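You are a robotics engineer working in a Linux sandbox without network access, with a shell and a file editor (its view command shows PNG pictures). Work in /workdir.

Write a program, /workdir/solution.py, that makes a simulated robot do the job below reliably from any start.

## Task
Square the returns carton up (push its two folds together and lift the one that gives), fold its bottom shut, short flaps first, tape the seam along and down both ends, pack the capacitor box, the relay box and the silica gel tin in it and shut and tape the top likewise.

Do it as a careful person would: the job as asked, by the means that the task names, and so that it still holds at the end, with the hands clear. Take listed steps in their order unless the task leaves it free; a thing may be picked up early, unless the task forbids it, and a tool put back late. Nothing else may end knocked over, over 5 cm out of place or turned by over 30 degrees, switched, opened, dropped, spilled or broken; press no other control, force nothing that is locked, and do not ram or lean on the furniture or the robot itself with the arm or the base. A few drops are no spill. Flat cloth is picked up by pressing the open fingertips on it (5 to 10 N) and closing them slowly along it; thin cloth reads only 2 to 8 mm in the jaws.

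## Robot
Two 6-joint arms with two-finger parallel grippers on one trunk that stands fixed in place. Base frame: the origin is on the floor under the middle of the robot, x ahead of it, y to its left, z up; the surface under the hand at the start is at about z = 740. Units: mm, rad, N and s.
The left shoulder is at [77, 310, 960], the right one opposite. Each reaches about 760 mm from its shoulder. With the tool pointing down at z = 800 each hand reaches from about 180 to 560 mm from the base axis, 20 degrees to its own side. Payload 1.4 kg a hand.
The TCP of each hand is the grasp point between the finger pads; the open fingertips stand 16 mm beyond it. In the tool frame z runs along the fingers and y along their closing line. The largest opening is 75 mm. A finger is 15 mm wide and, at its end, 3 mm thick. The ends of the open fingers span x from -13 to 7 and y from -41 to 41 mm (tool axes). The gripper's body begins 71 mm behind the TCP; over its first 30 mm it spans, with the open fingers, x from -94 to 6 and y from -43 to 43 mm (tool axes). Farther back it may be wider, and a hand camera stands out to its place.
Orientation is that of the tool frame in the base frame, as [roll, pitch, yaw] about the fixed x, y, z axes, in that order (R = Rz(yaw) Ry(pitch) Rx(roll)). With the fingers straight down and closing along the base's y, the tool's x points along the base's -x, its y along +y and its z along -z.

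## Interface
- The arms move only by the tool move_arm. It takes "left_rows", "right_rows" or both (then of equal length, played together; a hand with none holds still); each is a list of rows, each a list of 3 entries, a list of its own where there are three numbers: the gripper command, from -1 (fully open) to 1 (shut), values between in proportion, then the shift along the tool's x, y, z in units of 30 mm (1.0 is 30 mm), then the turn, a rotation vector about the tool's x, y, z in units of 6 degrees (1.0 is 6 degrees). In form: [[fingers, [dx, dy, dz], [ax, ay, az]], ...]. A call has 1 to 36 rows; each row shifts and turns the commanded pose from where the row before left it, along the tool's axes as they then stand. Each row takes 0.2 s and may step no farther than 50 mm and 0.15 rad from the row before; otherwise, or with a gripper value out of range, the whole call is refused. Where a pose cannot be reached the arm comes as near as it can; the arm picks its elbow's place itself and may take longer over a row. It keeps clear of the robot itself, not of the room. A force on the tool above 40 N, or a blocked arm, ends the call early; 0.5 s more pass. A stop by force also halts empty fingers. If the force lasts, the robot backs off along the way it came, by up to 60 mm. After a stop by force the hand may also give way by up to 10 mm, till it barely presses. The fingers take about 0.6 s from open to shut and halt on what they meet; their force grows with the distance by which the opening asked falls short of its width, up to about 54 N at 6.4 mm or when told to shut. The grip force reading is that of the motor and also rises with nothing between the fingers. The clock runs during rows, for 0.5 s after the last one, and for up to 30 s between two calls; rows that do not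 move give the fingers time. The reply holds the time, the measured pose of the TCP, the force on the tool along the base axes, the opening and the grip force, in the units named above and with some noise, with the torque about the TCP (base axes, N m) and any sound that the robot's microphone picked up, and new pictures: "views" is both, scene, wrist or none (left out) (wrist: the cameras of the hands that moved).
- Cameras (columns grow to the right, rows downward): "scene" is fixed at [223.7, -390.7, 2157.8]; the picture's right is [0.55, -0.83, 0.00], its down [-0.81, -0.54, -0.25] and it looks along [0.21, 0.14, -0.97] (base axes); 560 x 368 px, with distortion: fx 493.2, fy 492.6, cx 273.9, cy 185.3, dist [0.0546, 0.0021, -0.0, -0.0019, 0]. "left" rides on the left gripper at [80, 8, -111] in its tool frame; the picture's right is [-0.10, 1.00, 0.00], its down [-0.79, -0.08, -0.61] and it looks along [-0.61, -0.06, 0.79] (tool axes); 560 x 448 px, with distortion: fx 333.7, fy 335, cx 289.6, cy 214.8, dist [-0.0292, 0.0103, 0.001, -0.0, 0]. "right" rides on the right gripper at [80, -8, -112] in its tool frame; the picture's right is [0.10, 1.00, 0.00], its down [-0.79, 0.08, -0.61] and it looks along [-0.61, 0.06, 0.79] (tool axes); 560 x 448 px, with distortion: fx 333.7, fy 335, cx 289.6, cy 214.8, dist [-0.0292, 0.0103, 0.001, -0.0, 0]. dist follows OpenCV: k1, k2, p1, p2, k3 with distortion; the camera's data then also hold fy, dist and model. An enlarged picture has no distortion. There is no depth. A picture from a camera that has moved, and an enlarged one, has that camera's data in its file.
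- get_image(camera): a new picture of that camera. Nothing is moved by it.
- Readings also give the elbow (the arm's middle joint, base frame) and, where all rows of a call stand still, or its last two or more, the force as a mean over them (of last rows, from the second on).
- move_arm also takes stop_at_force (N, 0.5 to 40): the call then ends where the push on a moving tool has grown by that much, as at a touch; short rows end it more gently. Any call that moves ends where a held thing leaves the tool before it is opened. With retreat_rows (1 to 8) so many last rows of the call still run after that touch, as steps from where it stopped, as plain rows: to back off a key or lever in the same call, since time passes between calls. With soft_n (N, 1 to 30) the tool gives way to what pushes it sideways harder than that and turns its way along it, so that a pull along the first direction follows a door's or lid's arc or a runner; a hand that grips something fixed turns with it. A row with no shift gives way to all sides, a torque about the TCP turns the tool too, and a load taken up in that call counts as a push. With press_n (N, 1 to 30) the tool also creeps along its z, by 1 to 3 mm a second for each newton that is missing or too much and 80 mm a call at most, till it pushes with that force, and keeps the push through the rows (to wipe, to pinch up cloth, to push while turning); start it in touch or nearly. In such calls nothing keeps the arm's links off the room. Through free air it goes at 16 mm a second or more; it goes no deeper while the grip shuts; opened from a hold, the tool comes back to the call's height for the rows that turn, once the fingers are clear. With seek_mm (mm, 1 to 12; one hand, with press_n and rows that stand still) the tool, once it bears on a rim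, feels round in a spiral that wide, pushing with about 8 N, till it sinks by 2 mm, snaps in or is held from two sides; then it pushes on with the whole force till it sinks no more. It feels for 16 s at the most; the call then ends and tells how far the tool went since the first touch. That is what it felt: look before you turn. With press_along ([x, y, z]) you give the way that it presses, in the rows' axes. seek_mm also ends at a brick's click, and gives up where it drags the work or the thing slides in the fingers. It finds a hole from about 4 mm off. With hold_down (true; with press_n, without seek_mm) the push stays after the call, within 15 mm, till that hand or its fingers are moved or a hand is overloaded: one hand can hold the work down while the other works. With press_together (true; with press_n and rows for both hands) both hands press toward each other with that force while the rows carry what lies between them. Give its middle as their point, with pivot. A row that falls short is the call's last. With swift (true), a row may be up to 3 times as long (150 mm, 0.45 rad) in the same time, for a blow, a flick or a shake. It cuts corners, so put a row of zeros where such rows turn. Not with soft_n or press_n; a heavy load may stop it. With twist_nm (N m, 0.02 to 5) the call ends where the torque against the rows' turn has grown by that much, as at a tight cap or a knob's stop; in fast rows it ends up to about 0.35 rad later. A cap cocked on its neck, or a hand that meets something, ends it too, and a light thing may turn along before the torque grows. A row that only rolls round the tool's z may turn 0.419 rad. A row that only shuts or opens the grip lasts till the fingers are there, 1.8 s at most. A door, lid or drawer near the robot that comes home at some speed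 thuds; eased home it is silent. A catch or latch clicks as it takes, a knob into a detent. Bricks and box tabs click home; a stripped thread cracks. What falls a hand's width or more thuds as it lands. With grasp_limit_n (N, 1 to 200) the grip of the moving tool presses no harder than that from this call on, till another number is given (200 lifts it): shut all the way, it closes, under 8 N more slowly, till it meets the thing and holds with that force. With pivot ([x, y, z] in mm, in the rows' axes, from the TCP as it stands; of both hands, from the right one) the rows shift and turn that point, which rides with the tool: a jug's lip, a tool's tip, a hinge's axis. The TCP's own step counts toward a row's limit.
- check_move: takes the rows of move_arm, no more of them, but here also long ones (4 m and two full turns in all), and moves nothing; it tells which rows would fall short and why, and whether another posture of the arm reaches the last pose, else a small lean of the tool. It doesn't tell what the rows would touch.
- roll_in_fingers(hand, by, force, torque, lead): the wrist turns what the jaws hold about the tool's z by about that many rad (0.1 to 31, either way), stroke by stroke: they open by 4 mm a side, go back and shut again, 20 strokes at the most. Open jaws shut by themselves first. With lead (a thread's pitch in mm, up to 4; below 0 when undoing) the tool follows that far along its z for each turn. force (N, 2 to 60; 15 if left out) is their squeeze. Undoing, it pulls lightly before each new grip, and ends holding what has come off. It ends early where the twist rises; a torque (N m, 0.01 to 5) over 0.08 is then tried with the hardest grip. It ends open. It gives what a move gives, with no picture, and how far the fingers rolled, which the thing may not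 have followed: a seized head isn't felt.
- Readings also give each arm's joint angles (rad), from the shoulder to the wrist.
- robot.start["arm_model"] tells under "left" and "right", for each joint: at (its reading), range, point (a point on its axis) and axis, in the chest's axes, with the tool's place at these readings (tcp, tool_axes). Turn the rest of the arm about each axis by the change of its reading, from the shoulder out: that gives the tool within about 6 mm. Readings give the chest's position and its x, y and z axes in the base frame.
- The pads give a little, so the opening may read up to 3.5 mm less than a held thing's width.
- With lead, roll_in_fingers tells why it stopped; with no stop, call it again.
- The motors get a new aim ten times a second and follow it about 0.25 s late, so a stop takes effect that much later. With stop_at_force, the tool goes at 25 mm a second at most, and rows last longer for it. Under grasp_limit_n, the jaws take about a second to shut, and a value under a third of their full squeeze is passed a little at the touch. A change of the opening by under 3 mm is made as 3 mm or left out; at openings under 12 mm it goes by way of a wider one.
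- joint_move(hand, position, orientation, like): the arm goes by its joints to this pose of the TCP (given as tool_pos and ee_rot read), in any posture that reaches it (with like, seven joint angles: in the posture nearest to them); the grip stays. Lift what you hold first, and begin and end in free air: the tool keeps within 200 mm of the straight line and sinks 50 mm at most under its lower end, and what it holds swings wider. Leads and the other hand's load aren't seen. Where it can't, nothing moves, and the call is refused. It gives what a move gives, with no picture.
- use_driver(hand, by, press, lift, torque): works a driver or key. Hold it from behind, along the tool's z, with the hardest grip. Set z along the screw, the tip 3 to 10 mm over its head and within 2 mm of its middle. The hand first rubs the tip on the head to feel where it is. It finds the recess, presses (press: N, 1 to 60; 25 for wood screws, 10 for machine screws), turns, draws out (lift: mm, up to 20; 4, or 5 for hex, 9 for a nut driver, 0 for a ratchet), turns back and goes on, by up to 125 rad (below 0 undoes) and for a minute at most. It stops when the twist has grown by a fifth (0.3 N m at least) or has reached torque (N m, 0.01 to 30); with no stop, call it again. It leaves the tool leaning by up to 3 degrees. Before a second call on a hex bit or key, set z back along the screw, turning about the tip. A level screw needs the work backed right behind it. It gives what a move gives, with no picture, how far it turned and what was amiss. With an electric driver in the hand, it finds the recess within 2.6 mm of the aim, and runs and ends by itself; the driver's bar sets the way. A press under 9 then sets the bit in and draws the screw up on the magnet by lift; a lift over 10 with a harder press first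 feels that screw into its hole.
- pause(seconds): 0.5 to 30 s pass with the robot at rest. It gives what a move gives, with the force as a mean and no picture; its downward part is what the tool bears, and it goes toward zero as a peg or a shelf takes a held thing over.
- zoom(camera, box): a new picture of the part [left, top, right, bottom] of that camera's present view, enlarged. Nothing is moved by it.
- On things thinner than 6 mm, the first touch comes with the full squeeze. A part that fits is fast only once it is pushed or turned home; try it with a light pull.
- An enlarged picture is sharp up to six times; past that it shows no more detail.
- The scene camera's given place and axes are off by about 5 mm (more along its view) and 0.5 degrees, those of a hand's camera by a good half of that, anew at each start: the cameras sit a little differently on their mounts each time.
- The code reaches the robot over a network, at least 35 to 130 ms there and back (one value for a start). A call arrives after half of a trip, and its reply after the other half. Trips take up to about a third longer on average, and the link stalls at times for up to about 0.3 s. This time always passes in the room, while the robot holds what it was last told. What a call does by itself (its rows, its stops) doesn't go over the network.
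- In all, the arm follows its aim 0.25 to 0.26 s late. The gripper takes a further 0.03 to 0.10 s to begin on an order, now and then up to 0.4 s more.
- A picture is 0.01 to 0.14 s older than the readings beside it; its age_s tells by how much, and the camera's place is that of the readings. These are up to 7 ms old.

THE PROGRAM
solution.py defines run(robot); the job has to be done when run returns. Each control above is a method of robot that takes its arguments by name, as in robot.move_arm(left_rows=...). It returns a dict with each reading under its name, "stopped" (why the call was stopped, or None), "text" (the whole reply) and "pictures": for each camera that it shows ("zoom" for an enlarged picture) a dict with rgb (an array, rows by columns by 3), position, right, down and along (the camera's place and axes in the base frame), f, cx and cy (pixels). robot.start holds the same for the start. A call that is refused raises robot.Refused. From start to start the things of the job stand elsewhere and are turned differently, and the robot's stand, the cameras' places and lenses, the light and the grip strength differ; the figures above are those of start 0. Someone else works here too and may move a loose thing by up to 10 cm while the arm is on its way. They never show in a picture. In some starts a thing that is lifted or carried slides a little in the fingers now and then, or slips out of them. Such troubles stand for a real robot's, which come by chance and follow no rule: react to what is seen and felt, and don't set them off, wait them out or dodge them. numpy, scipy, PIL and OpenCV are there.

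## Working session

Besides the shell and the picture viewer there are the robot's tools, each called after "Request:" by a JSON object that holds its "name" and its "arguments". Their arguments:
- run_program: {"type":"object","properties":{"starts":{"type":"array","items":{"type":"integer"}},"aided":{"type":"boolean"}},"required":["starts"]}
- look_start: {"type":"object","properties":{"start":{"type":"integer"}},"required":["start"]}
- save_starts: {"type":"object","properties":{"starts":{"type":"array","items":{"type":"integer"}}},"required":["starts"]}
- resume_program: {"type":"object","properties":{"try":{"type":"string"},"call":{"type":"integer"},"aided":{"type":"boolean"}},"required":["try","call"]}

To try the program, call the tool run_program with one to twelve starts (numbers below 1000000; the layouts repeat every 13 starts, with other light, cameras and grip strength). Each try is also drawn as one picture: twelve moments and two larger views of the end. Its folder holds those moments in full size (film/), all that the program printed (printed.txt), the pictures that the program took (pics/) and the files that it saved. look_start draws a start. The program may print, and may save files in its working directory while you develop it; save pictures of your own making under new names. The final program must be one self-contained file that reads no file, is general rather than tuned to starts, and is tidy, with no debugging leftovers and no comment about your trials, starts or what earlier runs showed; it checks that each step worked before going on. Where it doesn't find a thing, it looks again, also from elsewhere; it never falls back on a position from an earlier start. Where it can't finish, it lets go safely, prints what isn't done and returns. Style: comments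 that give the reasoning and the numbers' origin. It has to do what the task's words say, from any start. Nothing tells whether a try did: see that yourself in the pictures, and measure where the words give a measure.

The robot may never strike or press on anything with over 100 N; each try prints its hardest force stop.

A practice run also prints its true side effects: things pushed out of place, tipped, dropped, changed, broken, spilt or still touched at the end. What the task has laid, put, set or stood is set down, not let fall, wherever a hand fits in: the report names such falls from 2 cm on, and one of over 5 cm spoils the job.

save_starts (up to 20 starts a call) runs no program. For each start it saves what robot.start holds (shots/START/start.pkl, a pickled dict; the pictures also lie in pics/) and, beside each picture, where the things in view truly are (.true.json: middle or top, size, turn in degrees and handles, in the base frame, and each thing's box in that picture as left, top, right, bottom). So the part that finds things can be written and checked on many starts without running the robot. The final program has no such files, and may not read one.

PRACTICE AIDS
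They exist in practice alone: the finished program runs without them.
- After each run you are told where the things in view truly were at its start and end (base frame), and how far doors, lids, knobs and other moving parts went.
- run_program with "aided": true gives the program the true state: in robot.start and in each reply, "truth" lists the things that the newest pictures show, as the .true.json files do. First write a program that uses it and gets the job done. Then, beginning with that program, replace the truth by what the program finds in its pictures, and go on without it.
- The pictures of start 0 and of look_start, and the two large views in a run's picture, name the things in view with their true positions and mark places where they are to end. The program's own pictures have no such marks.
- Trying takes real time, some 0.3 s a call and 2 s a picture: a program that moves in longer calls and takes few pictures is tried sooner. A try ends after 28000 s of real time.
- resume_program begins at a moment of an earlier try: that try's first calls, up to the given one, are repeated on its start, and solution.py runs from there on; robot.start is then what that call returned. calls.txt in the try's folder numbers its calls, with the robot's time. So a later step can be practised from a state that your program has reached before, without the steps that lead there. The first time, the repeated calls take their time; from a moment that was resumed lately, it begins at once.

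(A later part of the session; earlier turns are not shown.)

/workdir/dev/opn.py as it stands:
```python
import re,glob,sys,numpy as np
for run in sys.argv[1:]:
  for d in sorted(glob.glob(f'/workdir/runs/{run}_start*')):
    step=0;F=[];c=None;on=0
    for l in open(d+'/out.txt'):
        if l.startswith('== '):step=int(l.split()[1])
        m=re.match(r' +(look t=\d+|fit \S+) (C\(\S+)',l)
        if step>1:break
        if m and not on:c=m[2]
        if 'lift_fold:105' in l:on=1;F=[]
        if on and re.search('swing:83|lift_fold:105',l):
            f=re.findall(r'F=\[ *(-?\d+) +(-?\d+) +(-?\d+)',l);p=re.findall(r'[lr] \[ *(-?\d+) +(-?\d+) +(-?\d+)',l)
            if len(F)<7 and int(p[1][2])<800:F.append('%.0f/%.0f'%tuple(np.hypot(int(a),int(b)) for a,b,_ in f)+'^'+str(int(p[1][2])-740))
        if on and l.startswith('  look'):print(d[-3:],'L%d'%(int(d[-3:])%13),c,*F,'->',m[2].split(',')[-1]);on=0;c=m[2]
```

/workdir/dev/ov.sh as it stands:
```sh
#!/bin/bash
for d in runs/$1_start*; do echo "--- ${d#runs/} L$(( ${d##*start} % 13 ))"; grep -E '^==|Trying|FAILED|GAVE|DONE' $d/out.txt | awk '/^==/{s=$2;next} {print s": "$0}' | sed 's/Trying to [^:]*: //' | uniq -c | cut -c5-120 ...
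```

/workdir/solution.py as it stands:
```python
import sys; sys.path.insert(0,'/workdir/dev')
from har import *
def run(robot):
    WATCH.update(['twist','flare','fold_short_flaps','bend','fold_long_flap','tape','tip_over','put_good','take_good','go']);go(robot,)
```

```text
truly, at the start (base frame, mm): returns carton middle [425.0, -95.0, 742.0], turned -68.0 degrees; capacitor box middle [579.0, 131.0, 769.0], turned 138.0 degrees; returns carton inside top [383.0, -112.0, 828.0], turned -68.0 degrees; relay box middle [448.0, 200.0, 766.0], turned -92.0 degrees; silica gel tin middle [369.0, 128.0, 771.0], turned -112.0 degrees; returns carton front bottom flap middle [337.0, -130.0, 742.0], turned to 0.0 degrees (shut 90.0, open 0.0); returns carton left bottom flap middle [328.0, -96.0, 749.0], turned to 0.0 degrees (shut 90.0, open 0.0); returns carton back bottom flap middle [400.0, -288.0, 752.0], turned to 0.0 degrees (shut 90.0, open 0.0); returns carton left wall middle [412.0, -63.0, 749.0], turned to 2.0 degrees (shut 90.0, open 0.0); returns carton back wall middle [487.0, -253.0, 752.0], turned to 178.0 degrees (shut 90.0, open 0.0); returns carton front top flap middle [512.0, -61.0, 742.0], turned to 0.0 degrees (shut 90.0, open 0.0); returns carton left top flap middle [495.0, -30.0, 749.0], turned to 0.0 degrees (shut 90.0, open 0.0); returns carton back top flap middle [574.0, -219.0, 752.0], turned to 0.0 degrees (shut 90.0, open 0.0); returns board middle [446.0, 200.0, 744.0], turned -92.0 degrees; red tape gun middle [499.0, -525.0, 769.0], turned -14.0 degrees
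truly, at the end (base frame, mm): returns carton middle [519.0, -125.0, 792.0], turned -51.0 degrees; red tape gun middle [491.0, -530.0, 769.0], turned -14.0 degrees; returns carton right top flap middle [502.0, -241.0, 839.0], turned to 90.0 degrees (shut 90.0, open 0.0); returns board middle [446.0, 200.0, 744.0], turned -92.0 degrees; returns carton right wall middle [529.0, -275.0, 792.0], turned to 89.9 degrees (shut 90.0, open 0.0); returns carton back top flap middle [418.0, -208.0, 843.0], turned to 90.2 degrees (shut 90.0, open 0.0); returns carton back wall middle [385.0, -235.0, 792.0], turned to 90.1 degrees (shut 90.0, open 0.0); returns carton front top flap middle [486.0, -152.0, 843.0], turned to 90.3 degrees (shut 90.0, open 0.0); returns carton back bottom flap middle [418.0, -208.0, 742.0], turned to 90.0 degrees (shut 90.0, open 0.0); returns carton left top flap middle [402.0, -119.0, 839.0], turned to 90.0 degrees (shut 90.0, open 0.0); returns carton left wall middle [375.0, -86.0, 792.0], turned to 89.9 degrees (shut 90.0, open 0.0); returns carton front bottom flap middle [486.0, -152.0, 742.0], turned to 90.0 degrees (shut 90.0, open 0.0)
truly, parts that move: returns carton front bottom flap turns from 90 (shut) to 0 (open) degrees: 0 at the start, -9.4 to 90.3 on the way, 90 at the end; returns carton left bottom flap turns from 90 (shut) to 0 (open) degrees: 0 at the start, -18.7 to 125.9 on the way, 89.7 at the end; returns carton back bottom flap turns from 90 (shut) to 0 (open) degrees: 0 at the start, -10.3 to 90.3 on the way, 90 at the end; returns carton left wall turns from 90 (shut) to 0 (open) degrees: 2 at the start, 2 to 129.5 on the way, 89.9 at the end; returns carton back wall turns from 90 (shut) to 0 (open) degrees: 178 at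 the start, 50.5 to 178 on the way, 90.1 at the end; returns carton front top flap turns from 90 (shut) to 0 (open) degrees: 0 at the start, -18 to 90.3 on the way, 90.3 at the end; returns carton left top flap turns from 90 (shut) to 0 (open) degrees: 0 at the start, 0 to 110.4 on the way, 90 at the end; returns carton back top flap turns from 90 (shut) to 0 (open) degrees: 0 at the start, -0.6 to 90.3 on the way, 90.2 at the end

start 141: the program ran to its end; ended at 908 s after 413 calls; force stops 0; side effects: none; picture: runs/109_start141/film.png
truly, at the start (base frame, mm): returns carton middle [520.0, -140.0, 742.0], turned -90.0 degrees; capacitor box middle [646.0, 77.0, 769.0], turned -45.0 degrees; returns carton inside top [475.0, -140.0, 828.0], turned -90.0 degrees; relay box middle [532.0, 140.0, 766.0], turned -90.0 degrees; silica gel tin middle [417.0, 123.0, 771.0], turned 75.0 degrees; returns carton left bottom flap middle [430.0, -105.0, 749.0], turned to 0.0 degrees (shut 90.0, open 0.0); returns carton front bottom flap middle [426.0, -140.0, 742.0], turned to 0.0 degrees (shut 90.0, open 0.0); returns carton back bottom flap middle [426.0, -310.0, 752.0], turned to 0.0 degrees (shut 90.0, open 0.0); returns carton left wall middle [520.0, -105.0, 749.0], turned to 2.0 degrees (shut 90.0, open 0.0); returns carton right bottom flap middle [430.0, -345.0, 745.0], turned to -0.0 degrees (shut 90.0, open 0.0); returns carton back wall middle [520.0, -310.0, 752.0], turned to 178.0 degrees (shut 90.0, open 0.0)
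truly, at the end (base frame, mm): returns carton middle [391.0, -240.0, 876.0], turned -49.0 degrees; capacitor box middle [646.0, 77.0, 769.0], turned -45.0 degrees; returns carton inside top [456.0, -183.0, 921.0], turned -49.0 degrees; relay box middle [532.0, 140.0, 766.0], turned -90.0 degrees; silica gel tin middle [417.0, 123.0, 771.0], turned 75.0 degrees; red tape gun middle [433.0, -530.0, 769.0], turned 53.0 degrees; returns carton front bottom flap middle [417.0, -218.0, 953.0], turned to 53.1 degrees (shut 90.0, open 0.0); returns carton right bottom flap middle [509.0, -243.0, 925.0], turned to 88.0 degrees (shut 90.0, open 0.0); returns board middle [530.0, 140.0, 744.0], turned -90.0 degrees; returns carton front top flap middle [391.0, -240.0, 783.0], turned to 0.3 degrees (shut 90.0, open 0.0); returns carton left wall middle [377.0, -92.0, 876.0], turned to 89.3 degrees (shut 90.0, open 0.0); returns carton left bottom flap middle [405.0, -125.0, 925.0], turned to 88.0 degrees (shut 90.0, open 0.0); returns carton back bottom flap middle [497.0, -150.0, 953.0], turned to 53.1 degrees (shut 90.0, open 0.0); returns carton left top flap middle [377.0, -92.0, 787.0], turned to 0.2 degrees (shut 90.0, open 0.0); returns carton back wall middle [523.0, -127.0, 876.0], turned to 90.7 degrees (shut 90.0, open 0.0); returns carton back top flap middle [522.0, -128.0, 783.0], turned to 1.3 degrees (shut 90.0, open 0.0)
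truly, parts that move: returns carton left bottom flap turns from 90 (shut) to 0 (open) degrees: 0 at the start, -19.3 to 123.1 on the way, 88 at the end; returns carton front bottom flap turns from 90 (shut) to 0 (open) degrees: 0 at the start, -9 to 90.3 on the way, 53.1 at the end; returns carton back bottom flap turns from 90 (shut) to 0 (open) degrees: 0 at the start, -9.5 to 90.3 on the way, 53.1 at the end; returns carton left wall turns from 90 (shut) to 0 (open) degrees: 2 at the start, 2 to 127 on the way, 89.3 at the end; returns carton right bottom flap turns from 90 (shut) to 0 (open) degrees: -0 at the start, -2.6 to 124.6 on the way, 88 at the end; returns carton back wall turns from 90 (shut) to 0 (open) degrees: 178 at the start, 53 to 178 on the way, 90.7 at the end; returns carton left top flap turns from 90 (shut) to 0 (open) degrees: 0 at the start, 0 to 1.4 on the way, 0.2 at the end; returns carton front top flap turns from 90 (shut) to 0 (open) degrees: 0 at the start, -2.5 to 7.6 on the way, 0.3 at the end

start 142: the program ran to its end; ended at 1332 s after 692 calls; force stops 0; side effects: none; picture: runs/109_start142/film.png
truly, at the start (base frame, mm): capacitor box middle [714.0, 235.0, 765.0], turned -141.0 degrees; returns carton inside top [435.0, -142.0, 828.0], turned -91.0 degrees; relay box middle [562.0, 145.0, 766.0], turned -66.0 degrees; silica gel tin middle [528.0, 26.0, 768.0], turned 131.0 degrees; returns carton left bottom flap middle [390.0, -106.0, 749.0], turned to 0.0 degrees (shut 90.0, open 0.0); returns carton front bottom flap middle [386.0, -141.0, 742.0], turned to 0.0 degrees (shut 90.0, open 0.0); returns carton left wall middle [480.0, -107.0, 749.0], turned to 2.0 degrees (shut 90.0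, open 0.0); returns carton back bottom flap middle [384.0, -311.0, 752.0], turned to 0.0 degrees (shut 90.0, open 0.0); returns carton back wall middle [478.0, -312.0, 752.0], turned to 178.0 degrees (shut 90.0, open 0.0); returns carton left top flap middle [570.0, -108.0, 749.0], turned to 0.0 degrees (shut 90.0, open 0.0); returns carton front top flap middle [573.0, -143.0, 742.0], turned to 0.0 degrees (shut 90.0, open 0.0); returns carton back top flap middle [571.0, -313.0, 752.0], turned to 0.0 degrees (shut 90.0, open 0.0); returns board middle [560.0, 144.0, 744.0], turned -66.0 degrees
truly, at the end (base frame, mm): returns carton middle [534.0, -113.0, 792.0], turned -52.0 degrees; returns carton left wall middle [391.0, -72.0, 792.0], turned to 88.8 degrees (shut 90.0, open 0.0); returns carton left top flap middle [419.0, -106.0, 839.0], turned to 90.0 degrees (shut 90.0, open 0.0); returns carton left bottom flap middle [419.0, -106.0, 745.0], turned to 89.7 degrees (shut 90.0, open 0.0); returns carton front top flap middle [500.0, -140.0, 843.0], turned to 90.3 degrees (shut 90.0, open 0.0); returns carton back top flap middle [433.0, -196.0, 843.0], turned to 90.2 degrees (shut 90.0, open 0.0); returns carton front bottom flap middle [500.0, -140.0, 742.0], turned to 90.0 degrees (shut 90.0, open 0.0); returns carton back bottom flap middle [433.0, -196.0, 742.0], turned to 90.0 degrees (shut 90.0, open 0.0); returns carton back wall middle [399.0, -223.0, 792.0], turned to 91.2 degrees (shut 90.0, open 0.0); returns board middle [560.0, 144.0, 744.0], turned -66.0 degrees; red tape gun middle [540.0, -578.0, 769.0], turned -4.0 degrees; returns carton right top flap middle [515.0, -230.0, 839.0], turned to 90.0 degrees (shut 90.0, open 0.0); returns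 carton right wall middle [542.0, -264.0, 792.0], turned to 88.8 degrees (shut 90.0, open 0.0)
truly, parts that move: returns carton left bottom flap turns from 90 (shut) to 0 (open) degrees: 0 at the start, -20 to 122.5 on the way, 89.7 at the end; returns carton front bottom flap turns from 90 (shut) to 0 (open) degrees: 0 at the start, -9 to 90.3 on the way, 90 at the end; returns carton left wall turns from 90 (shut) to 0 (open) degrees: 2 at the start, 2 to 131.5 on the way, 88.8 at the end; returns carton back bottom flap turns from 90 (shut) to 0 (open) degrees: 0 at the start, -10.6 to 90.3 on the way, 90 at the end; returns carton back wall turns from 90 (shut) to 0 (open) degrees: 178 at the start, 48.5 to 178 on the way, 91.2 at the end; returns carton left top flap turns from 90 (shut) to 0 (open) degrees: 0 at the start, 0 to 110.1 on the way, 90 at the end; returns carton front top flap turns from 90 (shut) to 0 (open) degrees: 0 at the start, -17.1 to 90.3 on the way, 90.3 at the end; returns carton back top flap turns from 90 (shut) to 0 (open) degrees: 0 at the start, -1.2 to 90.3 on the way, 90.2 at the end

start 143: the program ran to its end; ended at 1379 s after 707 calls; force stops 0; side effects: none; picture: runs/109_start143/film.png
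truly, at the start (base frame, mm): capacitor box middle [608.0, 157.0, 769.0], turned 88.0 degrees; returns carton inside top [480.0, -129.0, 828.0], turned -115.0 degrees; relay box middle [476.0, 171.0, 766.0], turned -70.0 degrees; silica gel tin middle [333.0, 102.0, 767.0], turned -41.0 degrees; returns carton back bottom flap middle [364.0, -262.0, 752.0], turned to 0.0 degrees (shut 90.0, open 0.0); returns carton back wall middle [449.0, -302.0, 752.0], turned to 178.0 degrees (shut 90.0, open 0.0); returns carton front bottom flap middle [435.0, -108.0, 742.0], turned to 0.0 degrees (shut 90.0, open 0.0); returns carton left bottom flap middle [453.0, -78.0, 749.0], turned to 0.0 degrees (shut 90.0, open 0.0); returns carton left wall middle [535.0, -116.0, 749.0], turned to 2.0 degrees (shut 90.0, open 0.0); returns carton back top flap middle [534.0, -341.0, 752.0], turned to 0.0 degrees (shut 90.0, open 0.0); returns carton front top flap middle [605.0, -187.0, 742.0], turned to 0.0 degrees (shut 90.0, open 0.0); returns carton left top flap middle [617.0, -154.0, 749.0], turned to 0.0 degrees (shut 90.0, open 0.0); returns board middle [474.0, 170.0, 744.0], turned -70.0 degrees
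truly, at the end (base frame, mm): returns carton middle [525.0, -117.0, 792.0], turned -54.0 degrees; returns carton left wall middle [384.0, -71.0, 792.0], turned to 88.8 degrees (shut 90.0, open 0.0); returns carton left top flap middle [410.0, -105.0, 839.0], turned to 90.0 degrees (shut 90.0, open 0.0); returns carton left bottom flap middle [410.0, -105.0, 745.0], turned to 89.7 degrees (shut 90.0, open 0.0); returns board middle [474.0, 170.0, 744.0], turned -70.0 degrees; returns carton front top flap middle [490.0, -142.0, 843.0], turned to 90.3 degrees (shut 90.0, open 0.0); returns carton back top flap middle [421.0, -196.0, 843.0], turned to 90.2 degrees (shut 90.0, open 0.0); returns carton front bottom flap middle [490.0, -142.0, 742.0], turned to 90.0 degrees (shut 90.0, open 0.0); returns carton back bottom flap middle [421.0, -196.0, 742.0], turned to 90.0 degrees (shut 90.0, open 0.0); returns carton back wall middle [386.0, -222.0, 792.0], turned to 91.2 degrees (shut 90.0, open 0.0); red tape gun middle [487.0, -609.0, 769.0], turned -4.0 degrees; returns carton right top flap middle [501.0, -233.0, 839.0], turned to 90.0 degrees (shut 90.0, open 0.0); returns carton right wall middle [527.0, -268.0, 792.0], turned to 88.8 degrees (shut 90.0, open 0.0)
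truly, parts that move: returns carton back bottom flap turns from 90 (shut) to 0 (open) degrees: 0 at the start, -10.3 to 90.3 on the way, 90 at the end; returns carton back wall turns from 90 (shut) to 0 (open) degrees: 178 at the start, 51 to 178 on the way, 91.2 at the end; returns carton front bottom flap turns from 90 (shut) to 0 (open) degrees: 0 at the start, -9.3 to 90.3 on the way, 90 at the end; returns carton left bottom flap turns from 90 (shut) to 0 (open) degrees: 0 at the start, -20 to 127 on the way, 89.7 at the end; returns carton left wall turns from 90 (shut) to 0 (open) degrees: 2 at the start, 2 to 129 on the way, 88.8 at the end; returns carton back top flap turns from 90 (shut) to 0 (open) degrees: 0 at the start, -3 to 90.3 on the way, 90.2 at the end; returns carton front top flap turns from 90 (shut) to 0 (open) degrees: 0 at the start, -16.4 to 90.3 on the way, 90.3 at the end; returns carton left top flap turns from 90 (shut) to 0 (open) degrees: 0 at the start, 0 to 114.1 on the way, 90 at the end

start 144: the program ran to its end; ended at 1576 s after 802 calls; force stops 0; side effects: none; picture: runs/109_start144/film.png
truly, at the start (base frame, mm): returns carton middle [414.0, -127.0, 742.0], turned -115.0 degrees; capacitor box middle [470.0, 149.0, 769.0], turned 34.0 degrees; returns carton inside top [374.0, -108.0, 828.0], turned -115.0 degrees; relay box middle [350.0, 190.0, 766.0], turned -103.0 degrees; silica gel tin middle [309.0, 97.0, 768.0], turned 163.0 degrees; returns carton back wall middle [341.0, -281.0, 752.0], turned to 178.0 degrees (shut 90.0, open 0.0); returns board middle [348.0, 191.0, 744.0], turned -103.0 degrees; returns carton back bottom flap middle [257.0, -240.0, 752.0], turned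 to 0.0 degrees (shut 90.0, open 0.0); returns carton front bottom flap middle [330.0, -87.0, 742.0], turned to 0.0 degrees (shut 90.0, open 0.0); returns carton left wall middle [429.0, -95.0, 749.0], turned to 2.0 degrees (shut 90.0, open 0.0); returns carton left bottom flap middle [348.0, -57.0, 749.0], turned to 0.0 degrees (shut 90.0, open 0.0); returns carton back top flap middle [426.0, -321.0, 752.0], turned to 0.0 degrees (shut 90.0, open 0.0); returns carton front top flap middle [499.0, -168.0, 742.0], turned to 0.0 degrees (shut 90.0, open 0.0); returns carton left top flap middle [511.0, -134.0, 749.0], turned to 0.0 degrees (shut 90.0, open 0.0); red tape gun middle [379.0, -546.0, 769.0], turned -14.0 degrees
truly, at the end (base frame, mm): returns carton middle [514.0, -125.0, 792.0], turned -56.0 degrees; returns carton left wall middle [375.0, -75.0, 792.0], turned to 88.8 degrees (shut 90.0, open 0.0); returns carton left top flap middle [400.0, -110.0, 839.0], turned to 89.9 degrees (shut 90.0, open 0.0); returns carton left bottom flap middle [400.0, -110.0, 745.0], turned to 89.7 degrees (shut 90.0, open 0.0); returns board middle [348.0, 191.0, 744.0], turned -103.0 degrees; returns carton front top flap middle [478.0, -149.0, 843.0], turned to 90.0 degrees (shut 90.0, open 0.0); returns carton back top flap middle [408.0, -201.0, 843.0], turned to 90.2 degrees (shut 90.0, open 0.0); returns carton front bottom flap middle [478.0, -149.0, 742.0], turned to 90.0 degrees (shut 90.0, open 0.0); returns carton back bottom flap middle [408.0, -201.0, 742.0], turned to 90.0 degrees (shut 90.0, open 0.0); returns carton back wall middle [372.0, -226.0, 792.0], turned to 91.2 degrees (shut 90.0, open 0.0); red tape gun middle [381.0, -549.0, 769.0], turned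 -14.0 degrees; returns carton right top flap middle [487.0, -241.0, 839.0], turned to 89.9 degrees (shut 90.0, open 0.0); returns carton right wall middle [512.0, -276.0, 792.0], turned to 88.8 degrees (shut 90.0, open 0.0)
truly, parts that move: returns carton back wall turns from 90 (shut) to 0 (open) degrees: 178 at the start, 50.8 to 178 on the way, 91.2 at the end; returns carton back bottom flap turns from 90 (shut) to 0 (open) degrees: 0 at the start, -9.8 to 90.3 on the way, 90 at the end; returns carton front bottom flap turns from 90 (shut) to 0 (open) degrees: 0 at the start, -8.4 to 90.3 on the way, 90 at the end; returns carton left wall turns from 90 (shut) to 0 (open) degrees: 2 at the start, 2 to 129.2 on the way, 88.8 at the end; returns carton left bottom flap turns from 90 (shut) to 0 (open) degrees: 0 at the start, -19.5 to 123.1 on the way, 89.7 at the end; returns carton back top flap turns from 90 (shut) to 0 (open) degrees: 0 at the start, -2.2 to 90.3 on the way, 90.2 at the end; returns carton front top flap turns from 90 (shut) to 0 (open) degrees: 0 at the start, -24.3 to 90.3 on the way, 90 at the end; returns carton left top flap turns from 90 (shut) to 0 (open) degrees: 0 at the start, 0 to 119.1 on the way, 89.9 at the end

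start 145: the program ran to its end; ended at 1354 s after 711 calls; force stops 0; side effects: none; picture: runs/109_start145/film.png
truly, at the start (base frame, mm): returns carton middle [487.0, -145.0, 742.0], turned -102.0 degrees; capacitor box middle [422.0, 82.0, 767.0], turned -87.0 degrees; returns carton inside top [443.0, -137.0, 828.0], turned -102.0 degrees; relay box middle [549.0, 168.0, 766.0], turned -68.0 degrees; silica gel tin middle [411.0, 208.0, 770.0], turned -26.0 degrees; returns carton front bottom flap middle [395.0, -127.0, 742.0], turned to 0.0 degrees (shut 90.0, open 0.0); returns carton left bottom flap middle [406.0, -93.0, 749.0], turned to 0.0 degrees (shut 90.0, open 0.0); returns carton back bottom flap middle [361.0, -293.0, 752.0], turned to 0.0 degrees (shut 90.0, open 0.0); returns carton left wall middle [494.0, -111.0, 749.0], turned to 2.0 degrees (shut 90.0, open 0.0); returns board middle [547.0, 168.0, 744.0], turned -68.0 degrees; returns carton back wall middle [453.0, -312.0, 752.0], turned to 178.0 degrees (shut 90.0, open 0.0); returns carton left top flap middle [582.0, -129.0, 749.0], turned to 0.0 degrees (shut 90.0, open 0.0); returns carton front top flap middle [579.0, -164.0, 742.0], turned to 0.0 degrees (shut 90.0, open 0.0); returns carton back top flap middle [545.0, -331.0, 752.0], turned to 0.0 degrees (shut 90.0, open 0.0)
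truly, at the end (base frame, mm): returns carton middle [524.0, -126.0, 792.0], turned -53.0 degrees; returns carton left wall middle [382.0, -83.0, 792.0], turned to 88.8 degrees (shut 90.0, open 0.0); returns carton left top flap middle [409.0, -117.0, 839.0], turned to 90.0 degrees (shut 90.0, open 0.0); returns carton left bottom flap middle [409.0, -117.0, 745.0], turned to 89.7 degrees (shut 90.0, open 0.0); returns carton front top flap middle [490.0, -152.0, 843.0], turned to 90.3 degrees (shut 90.0, open 0.0); returns carton front bottom flap middle [490.0, -152.0, 742.0], turned to 90.0 degrees (shut 90.0, open 0.0); returns carton back top flap middle [422.0, -208.0, 843.0], turned to 90.2 degrees (shut 90.0, open 0.0); returns carton back bottom flap middle [422.0, -208.0, 742.0], turned to 90.0 degrees (shut 90.0, open 0.0); returns carton back wall middle [388.0, -234.0, 792.0], turned to 91.2 degrees (shut 90.0, open 0.0); red tape gun middle [504.0, -617.0, 769.0], turned 22.0 degrees; returns board middle [547.0, 168.0, 744.0], turned -68.0 degrees; returns carton right top flap middle [503.0, -243.0, 839.0], turned to 90.0 degrees (shut 90.0, open 0.0); returns carton right wall middle [529.0, -277.0, 792.0], turned to 88.8 degrees (shut 90.0, open 0.0)
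truly, parts that move: returns carton front bottom flap turns from 90 (shut) to 0 (open) degrees: 0 at the start, -10.2 to 90.3 on the way, 90 at the end; returns carton left bottom flap turns from 90 (shut) to 0 (open) degrees: 0 at the start, -19.4 to 124.5 on the way, 89.7 at the end; returns carton back bottom flap turns from 90 (shut) to 0 (open) degrees: 0 at the start, -10.3 to 90.3 on the way, 90 at the end; returns carton left wall turns from 90 (shut) to 0 (open) degrees: 2 at the start, 2 to 128.9 on the way, 88.8 at the end; returns carton back wall turns from 90 (shut) to 0 (open) degrees: 178 at the start, 51.1 to 178 on the way, 91.2 at the end; returns carton left top flap turns from 90 (shut) to 0 (open) degrees: 0 at the start, 0 to 113.1 on the way, 90 at the end; returns carton front top flap turns from 90 (shut) to 0 (open) degrees: 0 at the start, -17.2 to 90.3 on the way, 90.3 at the end; returns carton back top flap turns from 90 (shut) to 0 (open) degrees: 0 at the start, -2.6 to 90.3 on the way, 90.2 at the end

start 146: the program ran to its end; ended at 1367 s after 720 calls; force stops 0; side effects: none; picture: runs/109_start146/film.png
truly, at the start (base frame, mm): returns carton middle [476.0, -154.0, 742.0], turned -54.0 degrees; capacitor box middle [585.0, 170.0, 769.0], turned 16.0 degrees; returns carton inside top [440.0, -180.0, 828.0], turned -54.0 degrees; relay box middle [505.0, 101.0, 766.0], turned -76.0 degrees; silica gel tin middle [374.0, 95.0, 771.0], turned 38.0 degrees; returns carton left bottom flap middle [383.0, -178.0, 749.0], turned to 0.0 degrees (shut 90.0, open 0.0); returns carton front bottom flap middle [400.0, -209.0, 742.0], turned to 0.0 degrees (shut 90.0, open 0.0); returns carton left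 wall middle [456.0, -126.0, 749.0], turned to 2.0 degrees (shut 90.0, open 0.0); returns carton back bottom flap middle [500.0, -347.0, 752.0], turned to 0.0 degrees (shut 90.0, open 0.0); returns carton left top flap middle [529.0, -73.0, 749.0], turned to 0.0 degrees (shut 90.0, open 0.0); returns carton back wall middle [576.0, -292.0, 752.0], turned to 178.0 degrees (shut 90.0, open 0.0); returns carton front top flap middle [552.0, -99.0, 742.0], turned to 0.0 degrees (shut 90.0, open 0.0); returns carton back top flap middle [652.0, -237.0, 752.0], turned to 0.0 degrees (shut 90.0, open 0.0); returns board middle [503.0, 101.0, 744.0], turned -76.0 degrees
truly, at the end (base frame, mm): returns carton middle [509.0, -131.0, 792.0], turned -51.0 degrees; returns carton left wall middle [366.0, -90.0, 792.0], turned to 89.9 degrees (shut 90.0, open 0.0); returns carton left top flap middle [393.0, -124.0, 839.0], turned to 90.0 degrees (shut 90.0, open 0.0); returns carton left bottom flap middle [393.0, -124.0, 745.0], turned to 89.7 degrees (shut 90.0, open 0.0); returns carton front top flap middle [476.0, -158.0, 843.0], turned to 90.3 degrees (shut 90.0, open 0.0); returns carton back top flap middle [408.0, -213.0, 843.0], turned to 90.2 degrees (shut 90.0, open 0.0); returns board middle [503.0, 101.0, 744.0], turned -76.0 degrees; returns carton front bottom flap middle [476.0, -158.0, 742.0], turned to 90.0 degrees (shut 90.0, open 0.0); returns carton back bottom flap middle [408.0, -213.0, 742.0], turned to 90.0 degrees (shut 90.0, open 0.0); returns carton back wall middle [374.0, -239.0, 792.0], turned to 90.1 degrees (shut 90.0, open 0.0); red tape gun middle [502.0, -673.0, 769.0], turned -10.0 degrees; returns carton right top flap middle [491.0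, -247.0, 839.0], turned to 90.0 degrees (shut 90.0, open 0.0); returns carton right wall middle [517.0, -281.0, 792.0], turned to 89.9 degrees (shut 90.0, open 0.0)
truly, parts that move: returns carton left bottom flap turns from 90 (shut) to 0 (open) degrees: 0 at the start, -18.8 to 123.9 on the way, 89.7 at the end; returns carton front bottom flap turns from 90 (shut) to 0 (open) degrees: 0 at the start, -7.1 to 90.3 on the way, 90 at the end; returns carton left wall turns from 90 (shut) to 0 (open) degrees: 2 at the start, 2 to 128.1 on the way, 89.9 at the end; returns carton back bottom flap turns from 90 (shut) to 0 (open) degrees: 0 at the start, -10.2 to 90.3 on the way, 90 at the end; returns carton left top flap turns from 90 (shut) to 0 (open) degrees: 0 at the start, 0 to 114.2 on the way, 90 at the end; returns carton back wall turns from 90 (shut) to 0 (open) degrees: 178 at the start, 51.9 to 178 on the way, 90.1 at the end; returns carton front top flap turns from 90 (shut) to 0 (open) degrees: 0 at the start, -14.5 to 90.3 on the way, 90.3 at the end; returns carton back top flap turns from 90 (shut) to 0 (open) degrees: 0 at the start, -0.3 to 90.3 on the way, 90.2 at the end

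start 147: the program ran to its end; ended at 1318 s after 674 calls; force stops 0; side effects: none; picture: runs/109_start147/film.png
truly, at the start (base frame, mm): returns carton middle [429.0, -274.0, 742.0], turned -98.0 degrees; capacitor box middle [499.0, -38.0, 769.0], turned -115.0 degrees; returns carton inside top [385.0, -268.0, 828.0], turned -98.0 degrees; relay box middle [448.0, 64.0, 766.0], turned -110.0 degrees; silica gel tin middle [293.0, 137.0, 763.0], turned 147.0 degrees; returns carton back bottom flap middle [312.0, -429.0, 752.0], turned to 0.0 degrees (shut 90.0, open 0.0); returns carton back wall middle [405.0, -442.0, 752.0], turned to 178.0 degrees (shut 90.0, open 0.0); returns carton front bottom flap middle [336.0, -261.0, 742.0], turned to 0.0 degrees (shut 90.0, open 0.0); returns carton left bottom flap middle [345.0, -227.0, 749.0], turned to 0.0 degrees (shut 90.0, open 0.0); returns carton left wall middle [434.0, -239.0, 749.0], turned to 2.0 degrees (shut 90.0, open 0.0); returns board middle [446.0, 65.0, 744.0], turned -110.0 degrees; returns carton back top flap middle [498.0, -456.0, 752.0], turned to 0.0 degrees (shut 90.0, open 0.0); returns carton front top flap middle [522.0, -288.0, 742.0], turned to 0.0 degrees (shut 90.0, open 0.0); returns carton left top flap middle [523.0, -252.0, 749.0], turned to 0.0 degrees (shut 90.0, open 0.0); red tape gun middle [442.0, -699.0, 769.0], turned 9.0 degrees
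truly, at the end (base frame, mm): returns carton middle [498.0, -152.0, 792.0], turned -50.0 degrees; returns carton left wall middle [354.0, -117.0, 792.0], turned to 88.7 degrees (shut 90.0, open 0.0); returns carton left top flap middle [383.0, -149.0, 839.0], turned to 90.0 degrees (shut 90.0, open 0.0); returns carton left bottom flap middle [383.0, -149.0, 745.0], turned to 89.7 degrees (shut 90.0, open 0.0); returns carton front top flap middle [465.0, -180.0, 843.0], turned to 90.3 degrees (shut 90.0, open 0.0); returns carton back top flap middle [401.0, -239.0, 843.0], turned to 90.2 degrees (shut 90.0, open 0.0); returns board middle [446.0, 65.0, 744.0], turned -110.0 degrees; returns carton back wall middle [368.0, -267.0, 792.0], turned to 91.3 degrees (shut 90.0, open 0.0); returns carton front bottom flap middle [465.0, -180.0, 742.0], turned to 90.0 degrees (shut 90.0, open 0.0); returns carton back bottom flap middle [401.0, -239.0, 742.0], turned to 90.0 degrees (shut 90.0, open 0.0); red tape gun middle [445.0, -705.0, 769.0], turned 9.0 degrees; returns carton right top flap middle [484.0, -270.0, 839.0], turned to 90.0 degrees (shut 90.0, open 0.0); returns carton right wall middle [512.0, -302.0, 792.0], turned to 88.7 degrees (shut 90.0, open 0.0)
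truly, parts that move: returns carton back bottom flap turns from 90 (shut) to 0 (open) degrees: 0 at the start, -10.6 to 90.3 on the way, 90 at the end; returns carton back wall turns from 90 (shut) to 0 (open) degrees: 178 at the start, 52.7 to 178 on the way, 91.3 at the end; returns carton front bottom flap turns from 90 (shut) to 0 (open) degrees: 0 at the start, -10 to 90.3 on the way, 90 at the end; returns carton left bottom flap turns from 90 (shut) to 0 (open) degrees: 0 at the start, -20 to 121.8 on the way, 89.7 at the end; returns carton left wall turns from 90 (shut) to 0 (open) degrees: 2 at the start, 2 to 127.3 on the way, 88.7 at the end; returns carton back top flap turns from 90 (shut) to 0 (open) degrees: 0 at the start, -2.8 to 90.3 on the way, 90.2 at the end; returns carton front top flap turns from 90 (shut) to 0 (open) degrees: 0 at the start, -13.9 to 90.3 on the way, 90.3 at the end; returns carton left top flap turns from 90 (shut) to 0 (open) degrees: 0 at the start, 0 to 114.7 on the way, 90 at the end

start 148: the program ran to its end; ended at 1356 s after 717 calls; force stops 0; side effects: none; picture: runs/109_start148/film.png
truly, at the start (base frame, mm): returns carton middle [468.0, -130.0, 742.0], turned -85.0 degrees; capacitor box middle [630.0, 83.0, 769.0], turned -83.0 degrees; returns carton inside top [424.0, -133.0, 828.0], turned -85.0 degrees; relay box middle [538.0, 147.0, 766.0], turned -92.0 degrees; silica gel tin middle [425.0, 216.0, 771.0], turned 142.0 degrees; returns carton front bottom flap middle [375.0, -137.0, 742.0], turned to 0.0 degrees (shut 90.0, open 0.0); returns carton left bottom flap middle [376.0, -102.0, 749.0], turned to 0.0 degrees (shut 90.0, open 0.0); returns carton back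 bottom flap middle [389.0, -306.0, 752.0], turned to 0.0 degrees (shut 90.0, open 0.0); returns carton left wall middle [466.0, -95.0, 749.0], turned to 2.0 degrees (shut 90.0, open 0.0); returns carton back wall middle [482.0, -299.0, 752.0], turned to 178.0 degrees (shut 90.0, open 0.0); returns carton front top flap middle [562.0, -122.0, 742.0], turned to 0.0 degrees (shut 90.0, open 0.0); returns carton left top flap middle [555.0, -87.0, 749.0], turned to 0.0 degrees (shut 90.0, open 0.0); returns carton back top flap middle [576.0, -291.0, 752.0], turned to 0.0 degrees (shut 90.0, open 0.0); returns board middle [536.0, 147.0, 744.0], turned -92.0 degrees
truly, at the end (base frame, mm): returns carton middle [524.0, -130.0, 792.0], turned -54.0 degrees; returns carton left wall middle [383.0, -85.0, 792.0], turned to 88.7 degrees (shut 90.0, open 0.0); returns carton left top flap middle [409.0, -119.0, 839.0], turned to 90.0 degrees (shut 90.0, open 0.0); returns carton left bottom flap middle [409.0, -119.0, 745.0], turned to 89.7 degrees (shut 90.0, open 0.0); returns carton front top flap middle [489.0, -155.0, 843.0], turned to 90.3 degrees (shut 90.0, open 0.0); returns carton back top flap middle [421.0, -210.0, 843.0], turned to 90.2 degrees (shut 90.0, open 0.0); returns carton front bottom flap middle [489.0, -155.0, 742.0], turned to 90.0 degrees (shut 90.0, open 0.0); returns carton back bottom flap middle [421.0, -210.0, 742.0], turned to 90.0 degrees (shut 90.0, open 0.0); returns carton back wall middle [386.0, -236.0, 792.0], turned to 91.3 degrees (shut 90.0, open 0.0); returns board middle [536.0, 147.0, 744.0], turned -92.0 degrees; red tape gun middle [550.0, -596.0, 769.0], turned 4.0 degrees; returns carton right top flap middle [501.0,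 -246.0, 839.0], turned to 90.0 degrees (shut 90.0, open 0.0); returns carton right wall middle [527.0, -281.0, 792.0], turned to 88.7 degrees (shut 90.0, open 0.0)
truly, parts that move: returns carton front bottom flap turns from 90 (shut) to 0 (open) degrees: 0 at the start, -9.2 to 90.3 on the way, 90 at the end; returns carton left bottom flap turns from 90 (shut) to 0 (open) degrees: 0 at the start, -18.3 to 124.5 on the way, 89.7 at the end; returns carton back bottom flap turns from 90 (shut) to 0 (open) degrees: 0 at the start, -10.2 to 90.3 on the way, 90 at the end; returns carton left wall turns from 90 (shut) to 0 (open) degrees: 2 at the start, 2 to 128.2 on the way, 88.7 at the end; returns carton back wall turns from 90 (shut) to 0 (open) degrees: 178 at the start, 51.8 to 178 on the way, 91.3 at the end; returns carton front top flap turns from 90 (shut) to 0 (open) degrees: 0 at the start, -18.1 to 90.3 on the way, 90.3 at the end; returns carton left top flap turns from 90 (shut) to 0 (open) degrees: 0 at the start, 0 to 112.6 on the way, 90 at the end; returns carton back top flap turns from 90 (shut) to 0 (open) degrees: 0 at the start, -1.2 to 90.3 on the way, 90.2 at the end
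```

```bash
cd /workdir; dev/ov.sh 109; python3 dev/opn.py 109
```

```text
--- 109_start115 L11
  1 16: DONE
--- 109_start127 L10
  1 11: an arm was stopped on its way.
  2 11: the silica gel tin is out of reach.
  1 11: an arm was stopped on its way.
  2 11: the silica gel tin is out of reach.
  1 11: an arm was stopped on its way.
  1 11: GAVE UP pack the silica gel tin
--- 109_start139 L9
  1 16: DONE
--- 109_start140 L10
  1 16: DONE
--- 109_start141 L11
  1 3: the carton does not stay square.
  1 4: the carton does not stay square.
  1 7: an arm was stopped on its way.
  6 7: the flaps do not go flat.
  1 7: GAVE UP tape the bottom
--- 109_start142 L12
  1 16: DONE
--- 109_start143 L0
  1 15: an arm was stopped on its way.
  1 16: DONE
--- 109_start144 L1
  1 8: the carton did not turn over.
  1 11: the silica gel tin is not where it was.
  1 16: DONE
--- 109_start145 L2
  1 16: DONE
--- 109_start146 L3
  1 16: DONE
--- 109_start147 L4
  1 16: DONE
--- 109_start148 L5
  1 16: DONE
```

```bash
cd /workdir; cat dev/v.sh; cat dev/ov.sh; cat dev/build.sh; wc -l src/*; ls runs | tail -20
```

```text
#!/bin/bash
# v.sh RUN_startS FROMSTEP TOSTEP [exclude]: compact log
awk -v a=$2 -v b=$3 '/^== /{s=$2} s>=a&&s<=b' /workdir/runs/$1/out.txt | grep -vE "fit v|back_off|slide:|^ck |^resumed${4:+|$4}" | sed -E 's/np.float64//g; s/ +/ /g; s/\[ /[/g; s/\.( |\])/\1/g; s/array//g' | cut -c1-150
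#!/bin/bash
for d in runs/$1_start*; do echo "--- ${d#runs/} L$(( ${d##*start} % 13 ))"; grep -E '^==|Trying|FAILED|GAVE|DONE' $d/out.txt | awk '/^==/{s=$2;next} {print s": "$0}' | sed 's/Trying to [^:]*: //' | uniq -c | cut -c5-120; done
#!/bin/bash
cd /workdir; cat src/head.txt src/*.py > solution.py; python3 -c "import ast;ast.parse(open('solution.py').read())"; wc solution.py
   200 src/a_geometry.py
   235 src/b_motion.py
   209 src/c_things.py
   412 src/d_pictures.py
   169 src/e_eyes.py
   271 src/f_job.py
   433 src/g_folding.py
   276 src/h_taping.py
     6 src/head.txt
   146 src/i_packing.py
    85 src/j_job.py
  2442 total
102_start137
102_start138
103_start134
104_start129
105_start129
106_start114
107_start129
108_start131
109_start115
109_start127
109_start139
109_start140
109_start141
109_start142
109_start143
109_start144
109_start145
109_start146
109_start147
109_start148
```

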